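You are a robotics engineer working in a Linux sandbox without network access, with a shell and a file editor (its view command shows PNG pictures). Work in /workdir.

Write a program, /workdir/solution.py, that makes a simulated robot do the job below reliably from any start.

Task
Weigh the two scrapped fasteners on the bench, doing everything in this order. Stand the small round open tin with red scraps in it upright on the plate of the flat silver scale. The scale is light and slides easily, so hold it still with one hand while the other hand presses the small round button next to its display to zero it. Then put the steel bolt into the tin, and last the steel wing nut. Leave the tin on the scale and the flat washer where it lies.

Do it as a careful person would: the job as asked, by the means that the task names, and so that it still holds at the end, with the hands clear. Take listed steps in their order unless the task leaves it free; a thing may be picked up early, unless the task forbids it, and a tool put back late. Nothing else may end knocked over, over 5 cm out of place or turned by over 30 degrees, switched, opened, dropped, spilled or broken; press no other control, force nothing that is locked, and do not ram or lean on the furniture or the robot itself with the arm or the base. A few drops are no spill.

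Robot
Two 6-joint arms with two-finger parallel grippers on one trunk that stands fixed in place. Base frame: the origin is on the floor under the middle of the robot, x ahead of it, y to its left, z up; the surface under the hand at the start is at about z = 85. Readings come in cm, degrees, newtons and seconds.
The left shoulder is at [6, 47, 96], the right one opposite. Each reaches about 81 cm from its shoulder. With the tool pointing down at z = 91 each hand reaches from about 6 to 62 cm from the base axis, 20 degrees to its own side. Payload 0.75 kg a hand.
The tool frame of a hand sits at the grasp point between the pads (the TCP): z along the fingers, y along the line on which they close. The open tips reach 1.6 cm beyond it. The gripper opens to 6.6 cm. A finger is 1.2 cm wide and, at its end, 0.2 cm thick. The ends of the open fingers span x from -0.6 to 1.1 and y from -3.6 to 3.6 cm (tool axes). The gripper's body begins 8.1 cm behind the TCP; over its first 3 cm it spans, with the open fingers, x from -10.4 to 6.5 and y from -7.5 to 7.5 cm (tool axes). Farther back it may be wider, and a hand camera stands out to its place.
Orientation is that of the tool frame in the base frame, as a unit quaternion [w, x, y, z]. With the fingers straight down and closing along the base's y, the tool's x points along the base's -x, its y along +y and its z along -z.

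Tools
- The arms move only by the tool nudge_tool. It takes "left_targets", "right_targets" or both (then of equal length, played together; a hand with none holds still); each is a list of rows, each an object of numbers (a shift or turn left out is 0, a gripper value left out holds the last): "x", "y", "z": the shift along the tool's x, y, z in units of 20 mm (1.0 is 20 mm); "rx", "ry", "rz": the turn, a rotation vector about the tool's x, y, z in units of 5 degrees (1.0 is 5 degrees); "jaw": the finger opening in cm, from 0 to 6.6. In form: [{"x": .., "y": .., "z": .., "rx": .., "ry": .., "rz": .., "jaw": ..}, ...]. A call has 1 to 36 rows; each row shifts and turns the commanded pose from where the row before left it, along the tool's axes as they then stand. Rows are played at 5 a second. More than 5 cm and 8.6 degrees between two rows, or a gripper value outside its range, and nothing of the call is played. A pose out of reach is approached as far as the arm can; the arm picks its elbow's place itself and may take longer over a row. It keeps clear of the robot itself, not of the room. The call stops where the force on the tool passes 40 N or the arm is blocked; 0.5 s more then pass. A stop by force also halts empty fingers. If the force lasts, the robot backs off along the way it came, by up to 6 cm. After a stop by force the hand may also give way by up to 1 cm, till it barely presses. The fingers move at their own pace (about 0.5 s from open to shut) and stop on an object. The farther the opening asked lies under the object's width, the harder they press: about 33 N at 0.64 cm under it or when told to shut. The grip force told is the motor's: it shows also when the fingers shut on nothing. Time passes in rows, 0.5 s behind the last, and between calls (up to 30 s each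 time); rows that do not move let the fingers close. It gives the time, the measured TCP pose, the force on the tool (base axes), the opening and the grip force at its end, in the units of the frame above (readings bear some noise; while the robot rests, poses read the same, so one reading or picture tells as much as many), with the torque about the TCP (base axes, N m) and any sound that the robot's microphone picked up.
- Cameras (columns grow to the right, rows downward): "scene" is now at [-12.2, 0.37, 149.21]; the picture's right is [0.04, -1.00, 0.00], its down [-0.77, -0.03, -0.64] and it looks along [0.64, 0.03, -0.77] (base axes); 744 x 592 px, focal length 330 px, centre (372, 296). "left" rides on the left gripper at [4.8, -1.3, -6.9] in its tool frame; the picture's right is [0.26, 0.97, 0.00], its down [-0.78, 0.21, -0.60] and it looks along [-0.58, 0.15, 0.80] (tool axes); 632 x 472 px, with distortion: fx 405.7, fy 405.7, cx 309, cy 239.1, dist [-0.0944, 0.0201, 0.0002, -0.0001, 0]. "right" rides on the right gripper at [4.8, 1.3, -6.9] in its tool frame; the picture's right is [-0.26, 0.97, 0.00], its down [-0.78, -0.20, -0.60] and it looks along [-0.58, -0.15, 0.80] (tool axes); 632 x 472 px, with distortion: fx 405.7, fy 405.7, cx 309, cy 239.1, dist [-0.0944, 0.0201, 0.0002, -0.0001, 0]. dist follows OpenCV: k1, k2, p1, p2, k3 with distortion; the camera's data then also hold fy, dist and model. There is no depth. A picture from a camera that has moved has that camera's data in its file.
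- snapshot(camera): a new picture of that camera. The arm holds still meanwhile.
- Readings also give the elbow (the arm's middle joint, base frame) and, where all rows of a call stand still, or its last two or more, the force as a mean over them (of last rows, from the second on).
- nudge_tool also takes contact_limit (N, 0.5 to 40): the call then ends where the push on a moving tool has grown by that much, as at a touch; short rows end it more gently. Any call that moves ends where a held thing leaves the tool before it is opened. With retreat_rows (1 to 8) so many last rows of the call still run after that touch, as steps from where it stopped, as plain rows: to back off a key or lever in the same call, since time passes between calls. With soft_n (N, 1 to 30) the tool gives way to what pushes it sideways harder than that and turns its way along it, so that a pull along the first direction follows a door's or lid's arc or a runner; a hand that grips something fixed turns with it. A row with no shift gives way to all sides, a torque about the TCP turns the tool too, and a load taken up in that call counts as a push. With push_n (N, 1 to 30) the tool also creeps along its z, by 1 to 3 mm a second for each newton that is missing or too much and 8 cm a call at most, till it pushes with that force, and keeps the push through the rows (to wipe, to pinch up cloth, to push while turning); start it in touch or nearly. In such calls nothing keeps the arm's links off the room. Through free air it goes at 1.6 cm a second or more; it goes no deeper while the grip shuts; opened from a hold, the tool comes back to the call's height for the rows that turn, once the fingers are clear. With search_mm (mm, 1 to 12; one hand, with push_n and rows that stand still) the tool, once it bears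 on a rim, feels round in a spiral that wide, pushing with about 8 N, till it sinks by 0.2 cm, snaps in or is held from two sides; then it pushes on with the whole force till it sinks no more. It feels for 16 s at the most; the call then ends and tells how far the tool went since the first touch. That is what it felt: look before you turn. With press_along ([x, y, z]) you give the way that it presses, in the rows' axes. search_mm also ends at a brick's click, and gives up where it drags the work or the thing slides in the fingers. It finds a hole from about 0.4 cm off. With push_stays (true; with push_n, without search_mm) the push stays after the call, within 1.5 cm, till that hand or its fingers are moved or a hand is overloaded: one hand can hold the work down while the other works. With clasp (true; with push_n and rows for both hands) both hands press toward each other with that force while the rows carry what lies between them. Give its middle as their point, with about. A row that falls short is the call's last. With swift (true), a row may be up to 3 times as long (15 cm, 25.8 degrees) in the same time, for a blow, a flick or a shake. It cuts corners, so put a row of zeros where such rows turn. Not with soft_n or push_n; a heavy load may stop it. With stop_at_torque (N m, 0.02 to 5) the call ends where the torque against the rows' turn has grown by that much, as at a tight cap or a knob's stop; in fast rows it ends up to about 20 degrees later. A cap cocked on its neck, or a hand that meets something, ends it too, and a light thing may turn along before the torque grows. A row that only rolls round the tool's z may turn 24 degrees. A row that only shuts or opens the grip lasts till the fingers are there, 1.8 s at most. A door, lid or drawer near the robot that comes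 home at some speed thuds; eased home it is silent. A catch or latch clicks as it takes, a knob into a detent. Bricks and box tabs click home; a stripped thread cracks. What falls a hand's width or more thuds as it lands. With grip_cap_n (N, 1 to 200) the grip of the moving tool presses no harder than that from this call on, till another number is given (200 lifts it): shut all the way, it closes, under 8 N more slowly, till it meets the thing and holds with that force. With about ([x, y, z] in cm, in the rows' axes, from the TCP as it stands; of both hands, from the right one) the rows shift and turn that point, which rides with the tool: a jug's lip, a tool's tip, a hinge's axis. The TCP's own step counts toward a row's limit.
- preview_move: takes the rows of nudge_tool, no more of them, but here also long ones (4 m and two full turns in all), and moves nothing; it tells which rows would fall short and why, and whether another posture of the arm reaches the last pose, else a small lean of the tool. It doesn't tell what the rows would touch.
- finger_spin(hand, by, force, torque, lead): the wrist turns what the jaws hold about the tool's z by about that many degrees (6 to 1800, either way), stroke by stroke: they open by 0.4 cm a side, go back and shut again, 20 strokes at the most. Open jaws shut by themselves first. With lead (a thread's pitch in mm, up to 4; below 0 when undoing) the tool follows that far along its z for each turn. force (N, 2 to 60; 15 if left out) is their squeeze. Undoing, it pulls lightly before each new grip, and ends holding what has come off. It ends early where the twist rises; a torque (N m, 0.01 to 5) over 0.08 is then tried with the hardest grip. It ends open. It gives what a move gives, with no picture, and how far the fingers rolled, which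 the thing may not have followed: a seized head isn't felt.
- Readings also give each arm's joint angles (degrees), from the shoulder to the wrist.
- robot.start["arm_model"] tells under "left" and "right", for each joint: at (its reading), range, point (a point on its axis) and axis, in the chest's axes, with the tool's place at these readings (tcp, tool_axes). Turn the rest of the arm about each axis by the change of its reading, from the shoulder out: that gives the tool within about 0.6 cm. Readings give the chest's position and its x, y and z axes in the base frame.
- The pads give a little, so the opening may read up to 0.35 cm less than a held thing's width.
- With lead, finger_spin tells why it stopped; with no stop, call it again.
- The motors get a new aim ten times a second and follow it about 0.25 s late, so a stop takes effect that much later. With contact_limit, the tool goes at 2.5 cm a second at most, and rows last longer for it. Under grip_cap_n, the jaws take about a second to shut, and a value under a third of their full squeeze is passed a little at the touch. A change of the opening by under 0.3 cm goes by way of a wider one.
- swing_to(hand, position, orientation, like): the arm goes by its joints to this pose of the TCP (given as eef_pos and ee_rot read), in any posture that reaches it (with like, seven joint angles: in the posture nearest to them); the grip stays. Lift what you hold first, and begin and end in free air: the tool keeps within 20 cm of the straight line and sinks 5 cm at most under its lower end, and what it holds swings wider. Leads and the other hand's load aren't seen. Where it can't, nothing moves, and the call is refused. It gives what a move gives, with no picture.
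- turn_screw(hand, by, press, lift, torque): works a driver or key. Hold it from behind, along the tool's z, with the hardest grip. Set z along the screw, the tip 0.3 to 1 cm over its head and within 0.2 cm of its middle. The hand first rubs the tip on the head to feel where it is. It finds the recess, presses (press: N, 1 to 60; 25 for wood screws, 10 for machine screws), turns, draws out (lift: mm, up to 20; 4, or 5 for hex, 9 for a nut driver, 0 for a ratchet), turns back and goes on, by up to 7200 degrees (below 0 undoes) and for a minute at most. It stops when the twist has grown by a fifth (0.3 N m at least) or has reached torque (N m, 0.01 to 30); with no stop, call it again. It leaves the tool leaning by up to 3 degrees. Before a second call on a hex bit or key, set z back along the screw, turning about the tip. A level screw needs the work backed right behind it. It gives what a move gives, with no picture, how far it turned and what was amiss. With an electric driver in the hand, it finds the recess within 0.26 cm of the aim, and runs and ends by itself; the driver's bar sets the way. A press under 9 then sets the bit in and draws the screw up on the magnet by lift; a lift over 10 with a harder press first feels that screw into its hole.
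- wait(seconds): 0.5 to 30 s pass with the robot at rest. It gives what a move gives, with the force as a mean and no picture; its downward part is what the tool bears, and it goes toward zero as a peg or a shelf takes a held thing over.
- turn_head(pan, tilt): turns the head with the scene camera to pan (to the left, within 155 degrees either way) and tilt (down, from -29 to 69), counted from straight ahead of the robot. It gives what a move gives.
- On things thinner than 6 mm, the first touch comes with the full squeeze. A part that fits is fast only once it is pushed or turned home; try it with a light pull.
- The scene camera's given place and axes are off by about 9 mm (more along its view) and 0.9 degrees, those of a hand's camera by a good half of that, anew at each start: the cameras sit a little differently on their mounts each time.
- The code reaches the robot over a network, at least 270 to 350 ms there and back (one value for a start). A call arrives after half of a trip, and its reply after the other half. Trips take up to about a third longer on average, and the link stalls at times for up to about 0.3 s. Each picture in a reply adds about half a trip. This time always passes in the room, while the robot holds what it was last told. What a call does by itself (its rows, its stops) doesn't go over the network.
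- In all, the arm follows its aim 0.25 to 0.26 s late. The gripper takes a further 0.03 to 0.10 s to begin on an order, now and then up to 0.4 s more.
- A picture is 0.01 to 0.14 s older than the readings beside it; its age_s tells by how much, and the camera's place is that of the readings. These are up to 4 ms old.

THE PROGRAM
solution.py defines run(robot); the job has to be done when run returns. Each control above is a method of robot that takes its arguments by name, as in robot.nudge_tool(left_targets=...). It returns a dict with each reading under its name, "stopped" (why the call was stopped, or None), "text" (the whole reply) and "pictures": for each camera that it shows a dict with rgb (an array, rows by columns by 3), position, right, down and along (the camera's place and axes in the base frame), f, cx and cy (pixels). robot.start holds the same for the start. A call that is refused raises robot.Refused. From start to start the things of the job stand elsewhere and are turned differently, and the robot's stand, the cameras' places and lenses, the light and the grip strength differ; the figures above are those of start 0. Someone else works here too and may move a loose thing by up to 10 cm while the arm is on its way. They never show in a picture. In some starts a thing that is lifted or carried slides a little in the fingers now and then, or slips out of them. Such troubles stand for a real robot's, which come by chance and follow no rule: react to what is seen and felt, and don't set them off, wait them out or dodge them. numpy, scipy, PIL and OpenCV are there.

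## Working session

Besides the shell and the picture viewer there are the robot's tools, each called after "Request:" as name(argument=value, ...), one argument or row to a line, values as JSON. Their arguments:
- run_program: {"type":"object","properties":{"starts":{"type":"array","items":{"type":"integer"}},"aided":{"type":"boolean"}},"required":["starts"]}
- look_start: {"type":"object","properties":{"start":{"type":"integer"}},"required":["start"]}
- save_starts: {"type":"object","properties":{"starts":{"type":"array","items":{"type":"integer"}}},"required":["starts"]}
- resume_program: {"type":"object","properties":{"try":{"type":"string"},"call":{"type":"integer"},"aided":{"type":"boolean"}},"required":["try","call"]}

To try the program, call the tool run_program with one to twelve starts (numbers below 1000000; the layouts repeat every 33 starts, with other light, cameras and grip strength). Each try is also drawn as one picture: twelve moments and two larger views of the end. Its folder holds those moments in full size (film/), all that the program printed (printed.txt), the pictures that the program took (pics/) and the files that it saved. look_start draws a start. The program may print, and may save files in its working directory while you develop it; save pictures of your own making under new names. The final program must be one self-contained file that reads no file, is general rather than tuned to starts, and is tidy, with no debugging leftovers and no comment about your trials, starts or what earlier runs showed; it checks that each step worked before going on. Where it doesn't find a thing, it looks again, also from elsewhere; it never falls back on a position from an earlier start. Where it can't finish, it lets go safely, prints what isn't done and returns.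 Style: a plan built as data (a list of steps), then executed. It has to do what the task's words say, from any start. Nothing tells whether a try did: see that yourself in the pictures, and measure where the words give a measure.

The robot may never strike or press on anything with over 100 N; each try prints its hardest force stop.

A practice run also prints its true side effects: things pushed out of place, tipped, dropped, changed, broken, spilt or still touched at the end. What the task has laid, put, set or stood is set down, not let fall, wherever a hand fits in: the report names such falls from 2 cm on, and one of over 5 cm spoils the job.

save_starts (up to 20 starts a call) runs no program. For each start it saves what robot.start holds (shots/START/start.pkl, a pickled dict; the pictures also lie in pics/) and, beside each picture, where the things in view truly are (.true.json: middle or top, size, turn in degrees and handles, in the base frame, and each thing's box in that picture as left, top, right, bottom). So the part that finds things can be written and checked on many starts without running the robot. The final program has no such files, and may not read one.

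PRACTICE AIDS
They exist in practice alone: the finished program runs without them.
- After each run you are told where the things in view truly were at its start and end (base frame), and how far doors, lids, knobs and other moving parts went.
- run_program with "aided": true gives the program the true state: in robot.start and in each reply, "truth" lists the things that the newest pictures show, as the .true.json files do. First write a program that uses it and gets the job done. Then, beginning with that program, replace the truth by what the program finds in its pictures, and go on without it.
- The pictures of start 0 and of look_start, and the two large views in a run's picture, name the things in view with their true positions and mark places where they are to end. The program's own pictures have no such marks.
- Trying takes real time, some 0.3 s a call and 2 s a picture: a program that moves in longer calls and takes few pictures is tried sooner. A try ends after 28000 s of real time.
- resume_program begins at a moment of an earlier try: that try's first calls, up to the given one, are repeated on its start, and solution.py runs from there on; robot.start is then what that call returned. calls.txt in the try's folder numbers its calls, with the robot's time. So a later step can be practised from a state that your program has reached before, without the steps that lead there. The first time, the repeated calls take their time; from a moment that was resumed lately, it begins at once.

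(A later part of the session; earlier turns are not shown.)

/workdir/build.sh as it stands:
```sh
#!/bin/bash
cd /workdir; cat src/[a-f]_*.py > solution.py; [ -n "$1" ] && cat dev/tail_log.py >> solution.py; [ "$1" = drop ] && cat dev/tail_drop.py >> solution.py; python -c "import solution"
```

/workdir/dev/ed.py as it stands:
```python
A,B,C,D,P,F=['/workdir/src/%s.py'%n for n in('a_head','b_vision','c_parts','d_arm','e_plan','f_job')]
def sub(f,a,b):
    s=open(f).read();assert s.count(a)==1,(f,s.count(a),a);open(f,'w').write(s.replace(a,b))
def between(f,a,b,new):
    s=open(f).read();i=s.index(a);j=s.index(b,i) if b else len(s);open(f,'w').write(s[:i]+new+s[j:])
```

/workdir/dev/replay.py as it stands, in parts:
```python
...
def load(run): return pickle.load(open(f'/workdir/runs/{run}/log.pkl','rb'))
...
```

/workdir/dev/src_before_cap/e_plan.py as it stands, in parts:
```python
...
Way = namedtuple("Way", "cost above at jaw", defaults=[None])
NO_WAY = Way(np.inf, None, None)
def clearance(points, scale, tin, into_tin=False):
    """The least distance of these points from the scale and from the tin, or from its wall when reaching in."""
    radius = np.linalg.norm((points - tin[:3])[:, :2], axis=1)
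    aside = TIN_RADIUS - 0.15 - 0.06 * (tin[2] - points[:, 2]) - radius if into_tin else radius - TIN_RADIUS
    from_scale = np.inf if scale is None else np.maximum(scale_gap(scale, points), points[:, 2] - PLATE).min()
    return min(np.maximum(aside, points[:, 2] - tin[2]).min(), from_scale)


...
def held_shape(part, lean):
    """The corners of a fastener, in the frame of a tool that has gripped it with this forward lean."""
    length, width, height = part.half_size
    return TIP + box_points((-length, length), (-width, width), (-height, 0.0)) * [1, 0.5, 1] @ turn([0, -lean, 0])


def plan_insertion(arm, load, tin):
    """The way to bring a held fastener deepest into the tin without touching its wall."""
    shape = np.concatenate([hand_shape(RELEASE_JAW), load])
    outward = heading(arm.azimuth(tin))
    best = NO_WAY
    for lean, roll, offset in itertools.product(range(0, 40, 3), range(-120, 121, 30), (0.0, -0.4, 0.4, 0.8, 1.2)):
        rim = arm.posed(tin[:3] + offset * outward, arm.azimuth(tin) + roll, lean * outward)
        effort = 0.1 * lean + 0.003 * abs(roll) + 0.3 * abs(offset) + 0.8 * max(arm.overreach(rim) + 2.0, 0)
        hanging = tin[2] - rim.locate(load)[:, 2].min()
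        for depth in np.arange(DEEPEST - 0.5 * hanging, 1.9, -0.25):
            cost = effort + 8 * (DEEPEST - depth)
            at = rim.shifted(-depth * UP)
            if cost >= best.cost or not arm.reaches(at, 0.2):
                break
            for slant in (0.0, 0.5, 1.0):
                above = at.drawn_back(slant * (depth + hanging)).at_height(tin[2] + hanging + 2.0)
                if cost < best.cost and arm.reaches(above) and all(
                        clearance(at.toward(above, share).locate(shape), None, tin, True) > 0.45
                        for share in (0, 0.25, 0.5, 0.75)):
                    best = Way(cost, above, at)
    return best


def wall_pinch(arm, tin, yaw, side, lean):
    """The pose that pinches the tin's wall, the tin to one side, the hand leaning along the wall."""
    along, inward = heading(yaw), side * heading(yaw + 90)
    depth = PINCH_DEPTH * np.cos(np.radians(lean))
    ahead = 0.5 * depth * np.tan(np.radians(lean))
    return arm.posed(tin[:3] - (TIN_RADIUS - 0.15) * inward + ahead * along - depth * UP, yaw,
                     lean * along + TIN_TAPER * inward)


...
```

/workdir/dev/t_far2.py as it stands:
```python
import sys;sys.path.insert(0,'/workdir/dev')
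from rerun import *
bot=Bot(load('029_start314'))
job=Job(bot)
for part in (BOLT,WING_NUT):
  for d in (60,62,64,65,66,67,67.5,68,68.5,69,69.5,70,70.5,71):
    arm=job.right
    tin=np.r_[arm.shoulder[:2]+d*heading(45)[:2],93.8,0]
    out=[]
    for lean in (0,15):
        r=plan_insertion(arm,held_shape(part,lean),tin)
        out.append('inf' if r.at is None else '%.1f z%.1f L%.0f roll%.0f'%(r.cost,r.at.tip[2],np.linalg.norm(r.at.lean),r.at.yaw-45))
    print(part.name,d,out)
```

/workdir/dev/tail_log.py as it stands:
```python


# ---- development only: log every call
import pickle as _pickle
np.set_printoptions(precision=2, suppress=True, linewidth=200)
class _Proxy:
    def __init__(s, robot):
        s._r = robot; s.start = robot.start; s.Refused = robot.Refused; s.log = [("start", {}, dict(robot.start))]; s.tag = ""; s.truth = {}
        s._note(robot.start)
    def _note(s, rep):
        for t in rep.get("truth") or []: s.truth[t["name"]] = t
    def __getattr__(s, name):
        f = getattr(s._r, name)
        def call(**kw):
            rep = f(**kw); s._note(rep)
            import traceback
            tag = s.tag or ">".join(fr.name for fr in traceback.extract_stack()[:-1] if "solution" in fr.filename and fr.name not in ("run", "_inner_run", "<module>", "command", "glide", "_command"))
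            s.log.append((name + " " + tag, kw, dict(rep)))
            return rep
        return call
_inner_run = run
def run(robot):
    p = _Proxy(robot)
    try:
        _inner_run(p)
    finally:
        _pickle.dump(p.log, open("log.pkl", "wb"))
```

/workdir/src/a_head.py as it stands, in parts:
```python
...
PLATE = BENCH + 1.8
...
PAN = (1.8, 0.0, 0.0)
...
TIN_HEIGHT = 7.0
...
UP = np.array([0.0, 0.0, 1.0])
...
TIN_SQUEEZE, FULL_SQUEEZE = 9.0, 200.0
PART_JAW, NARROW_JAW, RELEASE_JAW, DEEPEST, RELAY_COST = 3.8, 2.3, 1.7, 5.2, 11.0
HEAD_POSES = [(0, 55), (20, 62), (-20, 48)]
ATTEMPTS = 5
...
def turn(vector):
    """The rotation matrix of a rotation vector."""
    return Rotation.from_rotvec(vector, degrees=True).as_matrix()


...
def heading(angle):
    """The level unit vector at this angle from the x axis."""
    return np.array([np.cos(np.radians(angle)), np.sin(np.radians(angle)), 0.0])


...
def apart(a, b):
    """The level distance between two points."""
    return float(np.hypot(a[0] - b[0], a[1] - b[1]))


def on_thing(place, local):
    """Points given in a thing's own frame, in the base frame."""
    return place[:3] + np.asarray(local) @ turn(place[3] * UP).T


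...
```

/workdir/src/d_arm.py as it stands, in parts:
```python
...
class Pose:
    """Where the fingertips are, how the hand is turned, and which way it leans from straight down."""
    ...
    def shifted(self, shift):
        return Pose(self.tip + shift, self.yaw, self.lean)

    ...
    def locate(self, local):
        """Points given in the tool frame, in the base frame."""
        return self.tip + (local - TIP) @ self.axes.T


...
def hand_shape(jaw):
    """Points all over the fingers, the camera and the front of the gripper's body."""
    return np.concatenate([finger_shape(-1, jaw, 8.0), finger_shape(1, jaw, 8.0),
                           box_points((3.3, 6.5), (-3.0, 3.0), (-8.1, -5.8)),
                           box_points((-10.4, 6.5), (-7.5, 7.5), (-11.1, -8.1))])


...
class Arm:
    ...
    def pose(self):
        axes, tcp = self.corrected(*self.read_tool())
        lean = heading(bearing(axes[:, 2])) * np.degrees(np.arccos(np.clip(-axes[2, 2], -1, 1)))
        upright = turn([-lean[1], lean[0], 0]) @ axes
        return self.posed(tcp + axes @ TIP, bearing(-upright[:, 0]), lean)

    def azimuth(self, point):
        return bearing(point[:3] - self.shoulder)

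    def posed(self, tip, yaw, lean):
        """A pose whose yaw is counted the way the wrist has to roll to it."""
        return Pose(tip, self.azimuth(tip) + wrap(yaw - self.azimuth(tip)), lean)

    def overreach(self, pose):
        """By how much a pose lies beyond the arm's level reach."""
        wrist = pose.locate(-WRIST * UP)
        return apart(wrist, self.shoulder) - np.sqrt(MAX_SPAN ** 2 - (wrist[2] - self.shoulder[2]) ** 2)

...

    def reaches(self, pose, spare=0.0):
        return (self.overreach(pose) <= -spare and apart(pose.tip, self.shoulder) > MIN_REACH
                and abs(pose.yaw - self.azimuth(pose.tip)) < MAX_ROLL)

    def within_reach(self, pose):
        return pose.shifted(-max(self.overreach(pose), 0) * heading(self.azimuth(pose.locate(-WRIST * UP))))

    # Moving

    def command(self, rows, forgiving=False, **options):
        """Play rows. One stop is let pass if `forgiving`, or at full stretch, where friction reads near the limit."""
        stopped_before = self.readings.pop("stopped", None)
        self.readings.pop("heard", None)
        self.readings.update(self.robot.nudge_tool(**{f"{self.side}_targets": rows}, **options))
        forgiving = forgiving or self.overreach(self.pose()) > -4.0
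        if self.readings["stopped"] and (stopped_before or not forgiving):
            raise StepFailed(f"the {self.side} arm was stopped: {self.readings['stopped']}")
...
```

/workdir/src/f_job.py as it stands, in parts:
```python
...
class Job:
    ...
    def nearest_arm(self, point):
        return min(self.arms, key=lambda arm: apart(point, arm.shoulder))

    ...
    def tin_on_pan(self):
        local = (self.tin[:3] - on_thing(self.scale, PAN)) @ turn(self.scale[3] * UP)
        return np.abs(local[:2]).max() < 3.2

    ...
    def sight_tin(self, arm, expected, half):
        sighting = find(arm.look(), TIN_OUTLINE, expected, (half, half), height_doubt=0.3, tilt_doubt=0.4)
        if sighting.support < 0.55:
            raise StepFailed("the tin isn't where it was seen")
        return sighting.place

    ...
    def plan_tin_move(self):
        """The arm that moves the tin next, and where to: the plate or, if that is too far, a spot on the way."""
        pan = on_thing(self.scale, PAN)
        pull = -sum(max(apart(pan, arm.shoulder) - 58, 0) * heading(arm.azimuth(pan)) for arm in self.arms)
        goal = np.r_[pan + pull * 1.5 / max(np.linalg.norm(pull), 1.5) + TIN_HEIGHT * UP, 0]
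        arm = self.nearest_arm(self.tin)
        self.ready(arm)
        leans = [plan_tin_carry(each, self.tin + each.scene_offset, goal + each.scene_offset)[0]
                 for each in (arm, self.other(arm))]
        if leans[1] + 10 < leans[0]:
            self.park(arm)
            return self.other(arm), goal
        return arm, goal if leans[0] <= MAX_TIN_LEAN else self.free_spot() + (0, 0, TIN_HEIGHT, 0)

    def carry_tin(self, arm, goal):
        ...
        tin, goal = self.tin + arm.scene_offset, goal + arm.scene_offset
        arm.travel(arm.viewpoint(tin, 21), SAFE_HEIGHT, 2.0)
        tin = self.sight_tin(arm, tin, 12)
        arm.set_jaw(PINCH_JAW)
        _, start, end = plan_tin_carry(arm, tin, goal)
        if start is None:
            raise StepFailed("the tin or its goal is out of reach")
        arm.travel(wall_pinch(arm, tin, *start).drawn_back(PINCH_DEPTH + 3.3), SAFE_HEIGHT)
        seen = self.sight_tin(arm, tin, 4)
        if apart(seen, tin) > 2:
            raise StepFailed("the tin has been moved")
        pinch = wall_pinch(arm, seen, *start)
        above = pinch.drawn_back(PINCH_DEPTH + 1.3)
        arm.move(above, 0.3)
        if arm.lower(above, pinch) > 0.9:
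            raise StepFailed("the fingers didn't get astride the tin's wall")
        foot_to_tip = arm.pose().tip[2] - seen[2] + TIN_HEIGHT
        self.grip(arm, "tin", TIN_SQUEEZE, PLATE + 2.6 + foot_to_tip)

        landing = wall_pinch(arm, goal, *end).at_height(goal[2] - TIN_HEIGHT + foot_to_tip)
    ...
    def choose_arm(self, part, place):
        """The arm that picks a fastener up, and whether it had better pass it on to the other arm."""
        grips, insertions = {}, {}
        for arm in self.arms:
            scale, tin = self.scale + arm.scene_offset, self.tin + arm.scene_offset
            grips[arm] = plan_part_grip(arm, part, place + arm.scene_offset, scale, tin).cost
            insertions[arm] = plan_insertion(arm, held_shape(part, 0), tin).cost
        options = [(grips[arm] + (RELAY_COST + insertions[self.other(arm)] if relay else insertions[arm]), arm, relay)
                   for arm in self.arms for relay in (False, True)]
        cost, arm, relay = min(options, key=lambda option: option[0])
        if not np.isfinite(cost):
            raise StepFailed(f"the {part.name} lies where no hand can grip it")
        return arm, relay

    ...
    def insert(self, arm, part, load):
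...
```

```bash
cd /workdir && ls runs/026_start248 | head; cat runs/026_start248/printed.txt | tail -12; grep -il "fell\|fall" runs/*/*.txt | head; python dev/audit.py runs/026_start248
```

```text
calls.txt
film
film.png
log.pkl
pics
printed.txt
solution.py
views2.pkl
Done: stand the tin on the scale
Done: hold the scale and zero it
Done: put the bolt into the tin
Done: put the wing nut into the tin
Done: leave the tin on the scale with the hands clear
start248 18:gripl 0.38 z88.6 L26 | 21:tintilt 7 | 29:down z90.2 L26 | 35:STOP[travel>move 40N] | 66:click | 99:gripr 0.84 z85.0 L1 | 105:STOP[travel>move 40N] | 109:STOP[insert>move 40N] | 114:in z91.9 L34 | 114:bolt->[54.3  2.8 88.6] | 131:g nut->[ 39.8 -14.2  86. ] | 132:g nut->[ 41.3 -10.7  86. ] | 153:gripr 1.16 z85.4 L9 | 171:in z91.3 L34 | 171:g nut->[57.1  0.  88.4] | END olt:IN nut:IN
```

```bash
cd /workdir && cp -r src dev/src_before_far && python - <<'E'
import sys;sys.path.insert(0,'dev')
from ed import *
sub(P,"np.arange(DEEPEST - 0.5 * hanging, 1.9, -0.25)","np.arange(DEEPEST - 0.5 * hanging, SHALLOWEST, -0.25)")
sub(A,"PART_JAW, NARROW_JAW, RELEASE_JAW, DEEPEST, RELAY_COST = 3.8, 2.3, 1.7, 5.2, 11.0\n",
 "PART_JAW, NARROW_JAW, RELEASE_JAW = 3.8, 2.3, 1.7\nDEEPEST, SHALLOWEST, RELAY_COST = 5.2, 1.2, 11.0\n")
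sub(F,"""        pull = -sum(max(apart(pan, arm.shoulder) - 58, 0) * heading(arm.azimuth(pan)) for arm in self.arms)
        goal = np.r_[pan + pull * 1.5 / max(np.linalg.norm(pull), 1.5) + TIN_HEIGHT * UP, 0]
""","""        pull = -sum(max(apart(pan, arm.shoulder) - 58, 0) * heading(arm.azimuth(pan)) for arm in self.arms)
        most = np.interp(apart(pan, self.nearest_arm(pan).shoulder), (63, 68), (1.5, 2.2))
        goal = np.r_[pan + pull * most / max(np.linalg.norm(pull), most) + TIN_HEIGHT * UP, 0]
""")
E
./build.sh dev; timeout 500 python dev/t_far2.py | grep -E " (68|69|70|71)"
```

```text
bolt 68 ['28.9 z91.6 L33 roll0', '27.8 z91.5 L30 roll0']
bolt 68.5 ['29.3 z91.6 L33 roll0', '30.6 z91.8 L33 roll0']
bolt 69 ['33.2 z92.2 L36 roll0', '32.6 z92.0 L33 roll0']
bolt 69.5 ['33.6 z92.2 L36 roll0', '33.4 z92.1 L36 roll0']
bolt 70 ['35.9 z92.5 L39 roll0', '35.4 z92.4 L36 roll0']
bolt 70.5 ['36.3 z92.5 L39 roll0', 'inf']
bolt 71 ['inf', 'inf']
wing nut 68 ['28.6 z91.6 L30 roll0', '28.8 z91.6 L30 roll0']
wing nut 68.5 ['29.2 z91.6 L33 roll0', '29.4 z91.6 L33 roll0']
wing nut 69 ['32.9 z92.2 L36 roll0', '33.1 z92.2 L36 roll0']
wing nut 69.5 ['33.3 z92.2 L36 roll0', '33.5 z92.2 L36 roll0']
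wing nut 70 ['33.7 z92.2 L36 roll0', '33.9 z92.2 L36 roll0']
wing nut 70.5 ['inf', '36.1 z92.5 L39 roll0']
wing nut 71 ['inf', '36.5 z92.5 L39 roll0']
```

```bash
cd /workdir && python - <<'E'
import sys;sys.path.insert(0,'dev')
from ed import *
sub(P,"cost = effort + 8 * (DEEPEST - depth)\n","cost = effort + 8 * (DEEPEST - depth) + 12 * max(2.2 - depth, 0)\n")
sub(F,"insertions[arm] = plan_insertion(arm, held_shape(part, 0), tin).cost\n",
"""doubt = 0.4 * np.r_[heading(arm.azimuth(tin)), 0]
            insertions[arm] = plan_insertion(arm, held_shape(part, 0), tin + doubt).cost
""")
sub(F,"""        seen = self.sight_tin(arm, tin, 4)
        way = plan_insertion(arm, load, seen)
""","""        seen = self.sight_tin(arm, tin, 4)
        arm.scene_offset[:2] = (seen - self.tin)[:2]
        way = plan_insertion(arm, load, seen)
""")
E
./build.sh dev
```

```text
(no output)
```

Request:
run_program(
  starts=[314,347,380,345],
  aided=true,
)

```text
start 314: the program ran to its end; ended at 374 s after 209 calls; force stops 4, the hardest at 40 N; side effects: none; picture: runs/030_start314/film.png
truly, at the start (base frame, cm): scrap tin middle [24.3, 23.2, 88.5], turned -176.0 degrees; check scale pan top [56.1, 0.3, 86.8], turned -98.0 degrees; check scale middle [54.3, 0.6, 85.9], turned -98.0 degrees; check scale tare button middle [45.0, -3.7, 86.9], slid to -0.0 (shut 0.0, open 0.2); bolt middle [27.7, -35.0, 85.9], turned 61.0 degrees; wing nut middle [38.1, -18.0, 86.0], turned 7.0 degrees; washer middle [27.0, 11.7, 85.1], turned -90.0 degrees; used post cap middle [23.8, 21.2, 86.0], turned -176.0 degrees; used post cap middle [24.3, 23.2, 86.0], turned -176.0 degrees; used post cap middle [24.8, 25.2, 86.0], turned -176.0 degrees; right bench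 drawer middle [37.9, 5.0, 71.9], slid to 0.0 (shut 0.0, open 38.0)
truly, at the end (base frame, cm): scrap tin middle [53.0, 0.5, 90.3], turned -177.0 degrees; check scale middle [54.3, 0.6, 85.9], turned -98.0 degrees; check scale tare button middle [45.1, -3.7, 86.9], slid to -0.0 (shut 0.0, open 0.2); dark tray middle [61.5, 48.0, 87.5], turned -89.0 degrees
truly, parts that move: check scale tare button slides from 0 (shut) to 2 (open) mm: -0 at the start, -0 to 2 on the way, -0 at the end; right bench drawer slides from 0 (shut) to 380 (open) mm: 0 at the start, 0 to 0 on the way, 0 at the end; power switch of the date coder turns from 8 (shut) to -8 (open) degrees: 8 at the start, 8 to 8 on the way, 8 at the end; lane dial turns from -135 (shut) to 135 (open) degrees: -135 at the start, -135 to -135 on the way, -135 at the end; direction dial turns from -40 (shut) to 40 (open) degrees: 40 at the start, 40 to 40 on the way, 40 at the end; lever of the date coder turns from 90 (shut) to 0 (open) degrees: 90 at the start, 90 to 90 on the way, 90 at the end; clamp dial turns from -40 (shut) to 40 (open) degrees: -40 at the start, -40 to -40 on the way, -40 at the end
Done: stand the tin on the scale
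Done: hold the scale and zero it
Trying to put the bolt into the tin: the right arm was stopped: stopped in row 3 (right hand): the force on the tool passed its limit at 40 N (the readings are from after the stop); the commanded pose is now the measured one
Done: put the bolt into the tin
Done: put the wing nut into the tin
Done: leave the tin on the scale with the hands clear

start 347: the program ran to its end; ended at 289 s after 166 calls; force stops 2, the hardest at 40 N; side effects: none; picture: runs/030_start347/film.png
truly, at the start (base frame, cm): scrap tin middle [24.3, 23.2, 88.5], turned -176.0 degrees; check scale pan top [56.1, 0.3, 86.8], turned -98.0 degrees; check scale middle [54.3, 0.6, 85.9], turned -98.0 degrees; check scale tare button middle [45.0, -3.7, 86.9], slid to -0.0 (shut 0.0, open 0.2); bolt middle [27.7, -35.0, 85.9], turned 61.0 degrees; wing nut middle [38.1, -18.0, 86.0], turned 7.0 degrees; washer middle [27.0, 11.7, 85.1], turned -90.0 degrees; used post cap middle [23.8, 21.2, 86.0], turned -176.0 degrees; used post cap middle [24.3, 23.2, 86.0], turned -176.0 degrees; used post cap middle [24.8, 25.2, 86.0], turned -176.0 degrees; right bench drawer middle [37.9, 5.0, 71.9], slid to 0.0 (shut 0.0, open 38.0)
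truly, at the end (base frame, cm): scrap tin middle [54.1, 0.6, 90.3], turned -179.0 degrees; check scale middle [54.3, 0.6, 85.9], turned -98.0 degrees; check scale tare button middle [45.1, -3.7, 86.9], slid to -0.0 (shut 0.0, open 0.2); dark tray middle [61.5, 48.0, 87.5], turned -89.0 degrees
truly, parts that move: check scale tare button slides from 0 (shut) to 2 (open) mm: -0 at the start, -0 to 2 on the way, -0 at the end; right bench drawer slides from 0 (shut) to 380 (open) mm: 0 at the start, 0 to 0 on the way, 0 at the end; power switch of the date coder turns from 8 (shut) to -8 (open) degrees: 8 at the start, 8 to 8 on the way, 8 at the end; lane dial turns from -135 (shut) to 135 (open) degrees: -135 at the start, -135 to -135 on the way, -135 at the end; direction dial turns from -40 (shut) to 40 (open) degrees: 40 at the start, 40 to 40 on the way, 40 at the end; lever of the date coder turns from 90 (shut) to 0 (open) degrees: 90 at the start, 90 to 90 on the way, 90 at the end; clamp dial turns from -40 (shut) to 40 (open) degrees: -40 at the start, -40 to -40 on the way, -40 at the end
Done: stand the tin on the scale
Done: hold the scale and zero it
Done: put the bolt into the tin
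Done: put the wing nut into the tin
Done: leave the tin on the scale with the hands clear

start 380: the program ran to its end; ended at 313 s after 187 calls; force stops 3, the hardest at 40 N; side effects: none; picture: runs/030_start380/film.png
truly, at the start (base frame, cm): scrap tin middle [24.3, 23.2, 88.5], turned -176.0 degrees; check scale pan top [56.1, 0.4, 86.8], turned -98.0 degrees; check scale middle [54.3, 0.6, 85.9], turned -98.0 degrees; check scale tare button middle [45.0, -3.7, 86.9], slid to -0.0 (shut 0.0, open 0.2); bolt middle [27.7, -35.0, 85.9], turned 61.0 degrees; wing nut middle [38.1, -18.0, 86.0], turned 7.0 degrees; washer middle [27.0, 11.7, 85.1], turned -90.0 degrees; used post cap middle [23.8, 21.2, 86.0], turned -176.0 degrees; used post cap middle [24.3, 23.2, 86.0], turned -176.0 degrees; used post cap middle [24.8, 25.2, 86.0], turned -176.0 degrees; right bench drawer middle [37.9, 5.0, 71.9], slid to 0.0 (shut 0.0, open 38.0)
truly, at the end (base frame, cm): scrap tin middle [52.6, 0.9, 90.3], turned 176.0 degrees; check scale middle [54.3, 0.6, 85.9], turned -98.0 degrees; check scale tare button middle [45.1, -3.7, 86.9], slid to -0.0 (shut 0.0, open 0.2); dark tray middle [61.5, 48.0, 87.5], turned -88.0 degrees
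truly, parts that move: check scale tare button slides from 0 (shut) to 2 (open) mm: -0 at the start, -0 to 2 on the way, -0 at the end; right bench drawer slides from 0 (shut) to 380 (open) mm: 0 at the start, 0 to 0 on the way, 0 at the end; power switch of the date coder turns from 8 (shut) to -8 (open) degrees: 8 at the start, 8 to 8 on the way, 8 at the end; lane dial turns from -135 (shut) to 135 (open) degrees: -135 at the start, -135 to -135 on the way, -135 at the end; direction dial turns from -40 (shut) to 40 (open) degrees: 40 at the start, 40 to 40 on the way, 40 at the end; lever of the date coder turns from 90 (shut) to 0 (open) degrees: 90 at the start, 90 to 90 on the way, 90 at the end; clamp dial turns from -40 (shut) to 40 (open) degrees: -40 at the start, -40 to -40 on the way, -40 at the end
Done: stand the tin on the scale
Done: hold the scale and zero it
Done: put the bolt into the tin
Trying to put the wing nut into the tin: the wing nut isn't where it was seen
Done: put the wing nut into the tin
Trying to leave the tin on the scale with the hands clear: the tin no longer stands on the plate
Trying to leave the tin on the scale with the hands clear: the tin no longer stands on the plate
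Trying to leave the tin on the scale with the hands clear: the tin no longer stands on the plate
Trying to leave the tin on the scale with the hands clear: the tin no longer stands on the plate
Trying to leave the tin on the scale with the hands clear: the tin no longer stands on the plate
Not done: leave the tin on the scale with the hands clear

start 345: the program ran to its end; ended at 350 s after 182 calls; force stops 0; side effects: none; picture: runs/030_start345/film.png
truly, at the start (base frame, cm): scrap tin middle [44.2, 22.2, 88.5], turned 97.0 degrees; check scale pan top [53.2, -0.7, 86.8], turned -78.0 degrees; check scale middle [51.4, -1.1, 85.9], turned -78.0 degrees; check scale tare button middle [44.2, -8.3, 86.9], slid to -0.0 (shut 0.0, open 0.2); bolt middle [35.2, -31.5, 85.9], turned -177.0 degrees; wing nut middle [62.9, -15.6, 86.0], turned 123.0 degrees; washer middle [35.9, 20.0, 85.1], turned -90.0 degrees; used post cap middle [44.2, 22.2, 86.0], turned 97.0 degrees; used post cap middle [46.3, 21.9, 86.0], turned 97.0 degrees; right bench drawer middle [42.9, 5.0, 71.9], slid to 0.0 (shut 0.0, open 38.0)
truly, at the end (base frame, cm): scrap tin middle [50.4, -1.8, 90.3], turned 80.0 degrees; check scale middle [51.4, -1.1, 85.9], turned -78.0 degrees; check scale tare button middle [44.2, -8.3, 86.9], slid to -0.0 (shut 0.0, open 0.2); washer middle [35.9, 20.0, 85.1], turned -90.0 degrees
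truly, parts that move: check scale tare button slides from 0 (shut) to 2 (open) mm: -0 at the start, -0 to 2 on the way, -0 at the end; right bench drawer slides from 0 (shut) to 380 (open) mm: 0 at the start, 0 to 0 on the way, 0 at the end; lane dial turns from -135 (shut) to 135 (open) degrees: -135 at the start, -135 to -135 on the way, -135 at the end; power switch of the date coder turns from 8 (shut) to -8 (open) degrees: 8 at the start, 8 to 8 on the way, 8 at the end; direction dial turns from -40 (shut) to 40 (open) degrees: 40 at the start, 40 to 40 on the way, 40 at the end; START key slides from 0 (shut) to 5 (open) mm: -0 at the start, -0 to -0 on the way, -0 at the end; clamp dial turns from -40 (shut) to 40 (open) degrees: -40 at the start, -40 to -40 on the way, -40 at the end; STOP key slides from 0 (shut) to 5 (open) mm: -0 at the start, -0 to -0 on the way, -0 at the end
Done: stand the tin on the scale
Done: hold the scale and zero it
Done: put the bolt into the tin
Trying to put the wing nut into the tin: the wing nut isn't in the right hand
Done: put the wing nut into the tin
Done: leave the tin on the scale with the hands clear
```

```bash
cd /workdir && python dev/audit.py runs/030_*; cat dev/t_place.py; cat dev/tr.py
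```

```text
start314 18:gripl 0.37 z88.5 L26 | 30:down z90.1 L26 | 64:click | 98:gripr 0.85 z85.0 L1 | 106:STOP[insert>move 40N] | 107:STOP[insert>move 40N] | 109:STOP[travel>move 40N] | 118:down z85.0 L1 | 131:bolt->[ 29.9 -33.2  85.9] | 132:bolt->[ 32.2 -31.4  85.9] | 144:gripr 0.85 z85.0 L1 | 160:in z91.4 L34 | 160:bolt->[52.6  1.  88.8] | 183:gripr 1.16 z85.1 L1 | 198:in z91.0 L31 | 198:g nut->[53.8  2.8 88.2] | 202:STOP[insert>set_jaw 40N] | END olt:IN nut:IN
start345 20:gripl 0.31 z89.2 L27 | 31:down z91.0 L27 | 66:click | 96:gripr 0.82 z85.0 L2 | 114:in z89.7 L22 | 139:gripr 0.00 z85.0 L24 | 161:gripr 0.97 z85.1 L26 | 174:in z90.1 L20 | END olt:IN nut:IN
start347 18:gripl 0.36 z88.7 L26 | 29:down z90.5 L26 | 69:click | 103:gripr 0.84 z85.0 L1 | 108:STOP[travel>move 40N] | 116:in z91.3 L34 | 121:STOP[travel>move 40N] | 141:gripr 1.16 z85.1 L1 | 157:in z91.9 L32 | 157:g nut->[52.7  2.5 88. ] | END olt:IN nut:IN
start380 17:gripl 0.47 z88.8 L29 | 28:down z90.3 L30 | 29:p tin->[54.1  2.1 90.3] | 64:click | 97:gripr 0.87 z85.0 L2 | 109:in z91.6 L35 | 109:bolt->[53.1  3.7 88.6] | 112:STOP[insert>set_jaw 40N] | 116:STOP[travel>move 40N] | 130:g nut->[ 34.  -21.5  86. ] | 154:gripr 1.20 z85.1 L2 | 172:in z90.8 L31 | 174:STOP[insert>move 40N] | END olt:IN nut:IN
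import sys;sys.path.insert(0,'/workdir/dev')
from replay import *
for run in sys.argv[1:]:
    run=run.split('/')[-1];L=load(run);T={};ev=[]
    for k,(tag,kw,r) in enumerate(L):
        for t in r.get('truth') or []: T[t['name']]=t
        h='left' if 'left_targets' in kw else 'right'
        if 'carry_tin>grip' in tag or 'carry_tin>set_down>let_go' in tag:
            R=Rotation.from_quat(np.roll(r[h+'_ee_rot'],-1)).as_matrix();tip=r[h+'_eef_pos']+R@TIP
            if 'grip' in tag: c=np.array(T['scrap tin']['centre']);g=(c-tip)@R
            else: ev=(h,R,tip,g)
        if 'zero_scale>sight_scale' in tag and ev: break
    if not ev: continue
    h,R,tip,g=ev;c=np.array(T['scrap tin']['centre']);s=T['check scale'];sc=np.r_[s['centre'][:2],PLATE,s['yaw']+90];pan=on_thing(sc,PAN)
    pull=-sum(max(apart(pan,sh)-58,0)*heading(bearing(pan-sh)) for sh in np.array([[6,47,96],[6,-47,96.]]))
    goal=pan+pull*1.8/max(np.linalg.norm(pull),1.8);e=(c-goal)*[1,1,0];inw=R[:,1]*np.sign(((c-tip)@R)[1])
    print(run[-3:],h[0],'off',((c-pan)@turn(sc[3]*UP))[:2],'err',e[:2],'inward %.1f radial %.1f'%(e@inw,e@heading(bearing(c-[6,47*(1 if h=='left' else -1),0]))),'tool grip',g[:2],'end',((c-tip)@R)[:2])
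"""Per-call trace with the truth of one thing: tr.py RUN lo hi name"""
import sys,pickle,numpy as np
from scipy.spatial.transform import Rotation as Rot
np.set_printoptions(precision=1,suppress=True,linewidth=200)
L=pickle.load(open(f'/workdir/runs/{sys.argv[1]}/log.pkl','rb'));t0=0
for k in range(int(sys.argv[2]),int(sys.argv[3])+1):
    tag,kw,r=L[k];h='left' if 'left_targets' in kw else 'right' if 'right_targets' in kw else None
    s='%d %s'%(k,'>'.join(tag.split(' ')[-1].split('>')[-2:]))
    if h:
        R=Rot.from_quat(np.roll(r[h+'_ee_rot'],-1)).as_matrix();tip=r[h+'_eef_pos']+R@[.2,0,1.6]
        s+=' %s%d %s F%s g%.2f/%.0f'%(h[0],len(kw[h+'_targets']),tip,np.round(r[h+'_contact_force']).astype(int),r[h+'_finger_gap'],r[h+'_grasp_force'])
    s+=' t%.1f'%r.get('time_s',0)+(' '+r['heard'] if r.get('heard') else '')+(' STOP' if r.get('stopped') else '')
    for t in r.get('truth') or []:
        if any(n in t['name'] for n in sys.argv[4:]) and 'centre' in t: s+=' %s%s/%s'%(t['name'][-3:],np.array(t['centre']),t.get('tilt'))
    print(s)
```

```bash
cd /workdir && python dev/t_place.py runs/030_*; python dev/tr.py 030_start380 103 120 "scrap tin"; echo; python dev/tr.py 030_start380 160 180 "scrap tin"
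```

```text
314 l off [-2.17  1.16] err [-0.18  1.49] inward 0.3 radial -1.2 tool grip [0.72 4.28] end [1.11 3.82]
345 l off [-2.61 -0.44] err [-0.66 -1.09] inward -0.9 radial 0.4 tool grip [1.23 3.71] end [1.64 4.14]
347 l off [-1.76  0.41] err [0.12 0.69] inward 0.3 radial -0.4 tool grip [0.71 4.33] end [0.95 4.1 ]
380 l off [-2.21  1.46] err [-0.18  1.79] inward 0.4 radial -1.4 tool grip [0.99 4.18] end [2.13 3.69]
103 sight_tin>look t0.0 tin[54.1  2.1 90.3]/0
104 insert>move r2 [53.8  1.8 96.9] F[10  9  6] g0.86/20 t189.0 tin[54.1  2.1 90.3]/0
105 insert>lower r2 [54.   2.  95.9] F[5 4 7] g0.86/20 t190.2 tin[54.1  2.1 90.3]/0
106 insert>lower r2 [54.1  2.4 94.3] F[6 5 6] g0.86/20 t191.4 tin[54.1  2.1 90.3]/0
107 insert>lower r2 [54.1  2.4 92.6] F[-1 -1  4] g0.86/20 t192.6 tin[54.1  2.1 90.3]/0
108 insert>lower r1 [54.3  2.6 91.7] F[-3 -2  4] g0.86/20 t193.6 tin[54.1  2.1 90.3]/0
109 let_go>set_jaw r1 [54.4  2.7 91.6] F[6 7 6] g1.65/0 t194.8 tin[54.   2.1 90.3]/0
110 insert>move r5 [53.5  1.5 93.8] F[ 4  6 -7] g1.65/0 t196.6 tin[53.3  1.6 90.3]/0
111 insert>move r3 [53.7  1.6 97.6] F[10 12 -4] g1.65/0 t198.1 tin[53.3  1.6 90.3]/0
112 insert>set_jaw r1 [53.8  1.5 97.5] F[20 19  7] g6.57/0 t199.5 STOP tin[53.3  1.6 90.3]/0
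113 insert>set_jaw r1 [53.8  1.5 97.5] F[-6 -4 -5] g6.57/0 t200.5 tin[53.3  1.6 90.3]/0
114 travel>move r2 [53.5  1.3 98.1] F[-7 -8 -9] g6.57/0 t201.7 tin[53.3  1.6 90.3]/0
115 travel>move r1 [53.6  1.3 98.9] F[22 22  4] g6.57/0 t202.7 tin[53.3  1.6 90.3]/0
116 travel>move r13 [53.1  1.2 98.8] F[-12 -11  -3] g6.57/0 t203.9 STOP tin[53.3  1.6 90.3]/0
117 travel>move r12 [39.8  0.  98.5] F[18 25  5] g6.57/0 t207.2 tin[53.3  1.6 90.3]/0
118 scale_views>look t0.0 tin[53.3  1.6 90.3]/0
119 travel>move r16 [ 26.5 -43.9 106. ] F[12  2  6] g6.57/0 t211.7 tin[53.3  1.6 90.3]/0
120 travel>move r3 [ 25.3 -49.6 107.4] F[ 2  1 -9] g6.57/0 t213.1 tin[53.3  1.6 90.3]/0

160 travel>move r6 [52.7  0.7 95.5] F[18 18  7] g1.20/20 t276.4 tin[53.3  1.6 90.3]/0
161 travel>move r1 [52.7  0.6 95.2] F[ 8  8 -5] g1.20/20 t277.5 tin[53.3  1.6 90.3]/0
162 travel>move r1 [52.5  0.5 97.1] F[27 28  6] g1.20/20 t278.5 tin[53.3  1.6 90.3]/0
163 sight_tin>look t0.0 tin[53.3  1.6 90.3]/0
164 insert>move r3 [52.7  0.7 98.7] F[-20 -20  -9] g1.20/20 t281.1 tin[53.3  1.6 90.3]/0
165 insert>move r2 [52.7  1.  97.6] F[-24 -26  -9] g1.20/20 t282.3 tin[53.3  1.6 90.3]/0
166 insert>move r1 [52.7  1.2 96.9] F[-25 -26  -8] g1.20/20 t283.3 tin[53.3  1.6 90.3]/0
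167 insert>lower r2 [53.   1.5 95.9] F[5 5 7] g1.20/20 t284.5 tin[53.3  1.6 90.3]/0
168 insert>lower r2 [53.1  1.7 93.9] F[-18 -17  -2] g1.20/20 t285.8 tin[53.3  1.6 90.3]/0
169 insert>lower r2 [53.6  2.1 92.2] F[-24 -24  -4] g1.20/20 t287.2 tin[53.3  1.6 90.3]/0
170 insert>lower r2 [54.1  2.5 91.7] F[5 6 6] g1.20/20 t288.4 tin[53.3  1.6 90.3]/0
171 insert>lower r1 [54.   2.2 90.7] F[7 8 8] g1.20/20 t289.4 tin[53.3  1.5 90.3]/0
172 let_go>set_jaw r1 [54.   2.2 90.8] F[10 11  4] g1.99/0 t291.2 tin[53.   1.3 90.3]/0
173 insert>move r5 [52.8  0.9 93.8] F[26 27  2] g1.99/0 t293.0 tin[52.6  0.9 90.3]/0
174 insert>move r2 [52.7  0.8 95. ] F[-10 -10  -1] g1.99/0 t294.2 STOP tin[52.6  0.9 90.3]/0
175 insert>move r2 [52.8  0.9 96.4] F[11 10  6] g1.99/0 t295.5 tin[52.6  0.9 90.3]/0
176 insert>move r3 [52.3  0.6 96.9] F[-7 -7 -8] g1.99/0 t296.9 tin[52.6  0.9 90.3]/0
177 insert>move r2 [52.5  0.7 98.3] F[ -1  -2 -10] g1.99/0 t298.1 tin[52.6  0.9 90.3]/0
178 insert>set_jaw r1 [52.4  0.8 98.6] F[13 13  0] g6.59/0 t299.5 tin[52.6  0.9 90.3]/0
179 travel>move r12 [ 39.6  -0.  100.8] F[18 24  6] g6.59/0 t302.7 tin[52.6  0.9 90.3]/0
180 scale_views>look t0.0 tin[52.6  0.9 90.3]/0
```

```bash
cd /workdir && python - <<'E'
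import sys;sys.path.insert(0,'dev')
from ed import *
between(P,"def plan_insertion","def wall_pinch",'''def plan_insertion(arm, load, tin):
    """The way to bring a held fastener deepest into the tin without touching its wall."""
    shape = np.concatenate([hand_shape(RELEASE_JAW), load])
    outward = heading(arm.azimuth(tin))
    best = NO_WAY
    for lean, roll, offset in itertools.product(range(0, 40, 3), range(-120, 121, 30), (0.0, -0.4, 0.4, 0.8, 1.2)):
        rim = arm.posed(tin[:3] + offset * outward, arm.azimuth(tin) + roll, lean * outward)
        effort = 0.1 * lean + 0.003 * abs(roll) + 0.3 * abs(offset) + 0.8 * max(arm.overreach(rim) + 2.0, 0)
        hanging = tin[2] - rim.locate(load)[:, 2].min()
        for depth in np.arange(DEEPEST - 0.5 * hanging, SHALLOWEST, -0.25):
            cost = effort + 8 * (DEEPEST - depth) + 12 * max(2.2 - depth, 0)
            at = rim.shifted(-depth * UP)
            if cost >= best.cost or not arm.reaches(at, 0.2):
                break
            if clearance(at.locate(shape), None, tin, True) > 0.45:
                best = Way(cost, arm.swung_up(at, depth + hanging + 2.0), at)
    return best


''')
sub(D,'''    # Moving
''','''    def swung_up(self, pose, rise):
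        """A pose raised by the shoulder alone, so that the joints' friction can't make the fingertips stray."""
        swing = np.degrees(rise / apart(pose.tip, self.shoulder))
        return Pose(pose.tip + rise * UP, pose.yaw, pose.lean + swing * heading(self.azimuth(pose.tip))[:2])

    # Moving
''')
sub(F,"(63, 68), (1.5, 2.2))","(63, 68), (1.4, 1.8))")
E
./build.sh dev; timeout 500 python dev/t_far2.py; cat > dev/t_drag.py <<'E'
"""How far the tin is moved by each insertion, and where it ends on the pan."""
import sys;sys.path.insert(0,'/workdir/dev')
from replay import *
for run in sys.argv[1:]:
    run=run.split('/')[-1];L=load(run);T={};out=[];p0=None
    for k,(tag,kw,r) in enumerate(L):
        for t in r.get('truth') or []: T[t['name']]=t
        if 'scrap tin' not in T: continue
        c=np.array(T['scrap tin']['centre'])
        if 'insert>' in tag and p0 is None: p0=c
        if 'insert>let_go' in tag:
            h='left' if 'left_targets' in kw else 'right';d=apart(c,(6,47 if h=='left' else -47));p1=c
        if p0 is not None and 'weight_added' in tag:
            out.append('%s d%.0f in %.1f out %.1f'%(h[0],d,apart(p0,p1),apart(p1,c)));p0=None
    s=T['check scale'];sc=np.r_[s['centre'][:2],PLATE,s['yaw']+90];pan=on_thing(sc,PAN)
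    print(run,out,'end',((c-pan)@turn(sc[3]*UP))[:2])
E
python dev/t_drag.py runs/02[6-9]_* runs/030_* 2>&1 | tail -40
```

```text
bolt 60 ['7.1 z89.1 L9 roll0', '8.5 z89.3 L9 roll0']
bolt 62 ['14.6 z90.0 L18 roll0', '13.6 z89.8 L15 roll0']
bolt 64 ['18.5 z90.4 L24 roll0', '21.1 z90.8 L24 roll0']
bolt 65 ['19.3 z90.4 L24 roll0', '21.9 z90.9 L27 roll0']
bolt 66 ['23.5 z91.0 L27 roll0', '22.7 z90.9 L27 roll0']
bolt 67 ['24.7 z91.1 L30 roll0', '25.9 z91.2 L30 roll0']
bolt 67.5 ['28.2 z91.6 L30 roll0', '27.4 z91.5 L30 roll0']
bolt 68 ['28.6 z91.6 L30 roll0', '27.8 z91.5 L30 roll0']
bolt 68.5 ['29.8 z91.6 L33 roll0', '33.0 z91.8 L33 roll0']
bolt 69 ['39.8 z92.1 L33 roll0', '37.8 z92.0 L33 roll0']
bolt 69.5 ['40.8 z92.2 L36 roll0', '38.2 z92.0 L33 roll0']
bolt 70 ['41.2 z92.2 L36 roll0', '44.6 z92.4 L36 roll0']
bolt 70.5 ['47.3 z92.5 L39 roll0', 'inf']
bolt 71 ['47.7 z92.5 L39 roll0', 'inf']
wing nut 60 ['7.1 z89.0 L12 roll0', '6.0 z88.9 L12 roll0']
wing nut 62 ['12.0 z89.6 L15 roll0', '12.1 z89.6 L15 roll0']
wing nut 64 ['17.1 z90.2 L21 roll0', '17.2 z90.2 L21 roll0']
wing nut 65 ['19.6 z90.5 L24 roll0', '19.7 z90.5 L24 roll0']
wing nut 66 ['20.6 z90.5 L27 roll0', '20.7 z90.5 L27 roll0']
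wing nut 67 ['24.7 z91.1 L30 roll0', '24.8 z91.1 L30 roll0']
wing nut 67.5 ['28.2 z91.6 L30 roll0', '28.4 z91.6 L30 roll0']
wing nut 68 ['28.6 z91.6 L30 roll0', '28.8 z91.6 L30 roll0']
wing nut 68.5 ['29.4 z91.6 L33 roll0', '29.9 z91.6 L33 roll0']
wing nut 69 ['39.1 z92.1 L33 roll0', '39.7 z92.1 L33 roll0']
wing nut 69.5 ['39.5 z92.1 L33 roll0', '40.1 z92.1 L33 roll0']
wing nut 70 ['40.4 z92.2 L36 roll0', '41.0 z92.2 L36 roll0']
wing nut 70.5 ['inf', '46.8 z92.5 L39 roll0']
wing nut 71 ['inf', '47.2 z92.5 L39 roll0']
026_start248 ['r d69 in 0.2 out 0.4', 'r d68 in 0.0 out 0.5'] end [-1.81  0.1 ]
026_start251 ['l d46 in 0.0 out 0.0', 'l d46 in 0.0 out 0.3'] end [-0.76 -1.52]
026_start254 ['l d44 in 0.0 out 0.0', 'l d44 in 0.0 out 0.0'] end [-1.39 -1.42]
026_start257 ['r d64 in 0.4 out 0.3', 'r d64 in 0.1 out 0.2'] end [-1.95 -0.79]
026_start260 ['r d63 in 0.1 out 0.0', 'r d63 in 0.2 out 0.4'] end [-1.44 -0.53]
026_start264 ['r d48 in 0.1 out 0.0', 'r d48 in 0.1 out 0.0'] end [-0.3  -0.07]
027_start265 ['r d60 in 0.1 out 0.0', 'r d60 in 0.0 out 0.0'] end [-1.59 -0.23]
027_start267 ['r d59 in 0.0 out 0.0', 'r d59 in 0.0 out 0.1'] end [-1.51  0.13]
027_start268 ['l d46 in 0.1 out 0.0', 'l d46 in 0.0 out 0.0'] end [-0.99 -1.43]
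027_start270 ['r d62 in 0.0 out 0.0', 'r d62 in 0.1 out 0.0'] end [-1.46  1.16]
027_start271 ['r d68 in 0.0 out 0.4', 'r d67 in 0.2 out 0.4'] end [-1.32 -1.32]
027_start273 ['r d56 in 0.0 out 0.0', 'r d56 in 0.0 out 0.1'] end [-0.9   1.18]
027_start274 ['r d52 in 0.3 out 0.0', 'r d53 in 0.3 out 0.2'] end [-0.07  0.67]
027_start276 ['l d60 in 0.0 out 0.0', 'l d60 in 0.1 out 0.0'] end [-1.16 -1.62]
027_start277 ['r d57 in 0.0 out 0.0', 'r d58 in 0.1 out 0.0'] end [-0.73 -1.41]
027_start279 ['r d64 in 0.3 out 0.1', 'r d64 in 0.4 out 0.2'] end [-2.36 -0.7 ]
027_start280 ['l d61 in 0.0 out 0.0', 'l d61 in 0.1 out 0.5'] end [-1.4  -0.96]
027_start282 ['r d50 in 0.3 out 0.0', 'r d50 in 0.0 out 0.0'] end [-0.69  0.99]
028_start268 ['l d46 in 0.2 out 0.0', 'l d46 in 0.0 out 0.0'] end [-0.67 -1.27]
028_start271 ['r d68 in 0.0 out 0.0', 'l d61 in 0.0 out 0.0'] end [-0.97 -0.23]
028_start277 ['r d58 in 0.0 out 0.0', 'r d58 in 0.0 out 0.0'] end [-0.79 -1.19]
028_start283 ['r d63 in 0.1 out 0.1', 'r d63 in 0.0 out 0.0'] end [-0.93  1.29]
028_start285 ['r d61 in 0.1 out 0.0', 'r d61 in 0.0 out 0.1'] end [-0.66 -2.03]
028_start286 ['l d45 in 0.2 out 0.1', 'l d45 in 0.4 out 0.2'] end [-1.21 -0.39]
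029_start288 ['l d51 in 0.1 out 0.0', 'l d51 in 0.0 out 0.0'] end [-0.9 -2.2]
029_start289 ['l d63 in 0.1 out 0.0', 'l d63 in 0.3 out 0.1'] end [-1.84 -0.09]
029_start291 ['r d59 in 0.5 out 0.0', 'r d59 in 0.2 out 0.3'] end [-0.88  1.63]
029_start292 ['r d62 in 0.0 out 0.0', 'r d62 in 0.3 out 0.2'] end [-1.5 -1.8]
029_start294 ['l d52 in 0.1 out 0.0', 'l d52 in 0.1 out 0.4'] end [-1.58 -0.87]
029_start295 ['r d60 in 0.0 out 0.0', 'r d60 in 0.3 out 0.0'] end [-1.07  0.44]
029_start296 ['r d49 in 0.0 out 0.0', 'r d49 in 0.1 out 0.1'] end [0.12 1.24]
029_start314 [] end [-1.23  0.99]
030_start314 ['r d68 in 0.9 out 0.3', 'r d67 in 0.0 out 0.5'] end [-3.07 -0.28]
030_start345 ['r d63 in 0.3 out 0.0', 'r d63 in 0.0 out 0.0'] end [-2.92 -0.48]
030_start347 ['r d68 in 0.2 out 0.0', 'r d68 in 0.0 out 0.3'] end [-2.   -0.03]
030_start380 ['r d69 in 0.1 out 0.9', 'r d67 in 0.4 out 0.6'] end [-3.53  0.06]
```

```bash
cd /workdir && python - <<'E'
import sys;sys.path.insert(0,'dev')
from ed import *
sub(F,"return np.abs(local[:2]).max() < 3.2","return np.abs(local[:2]).max() < (3.0 if self.display is None else 4.0)")
E
./build.sh dev
```

```text
(no output)
```

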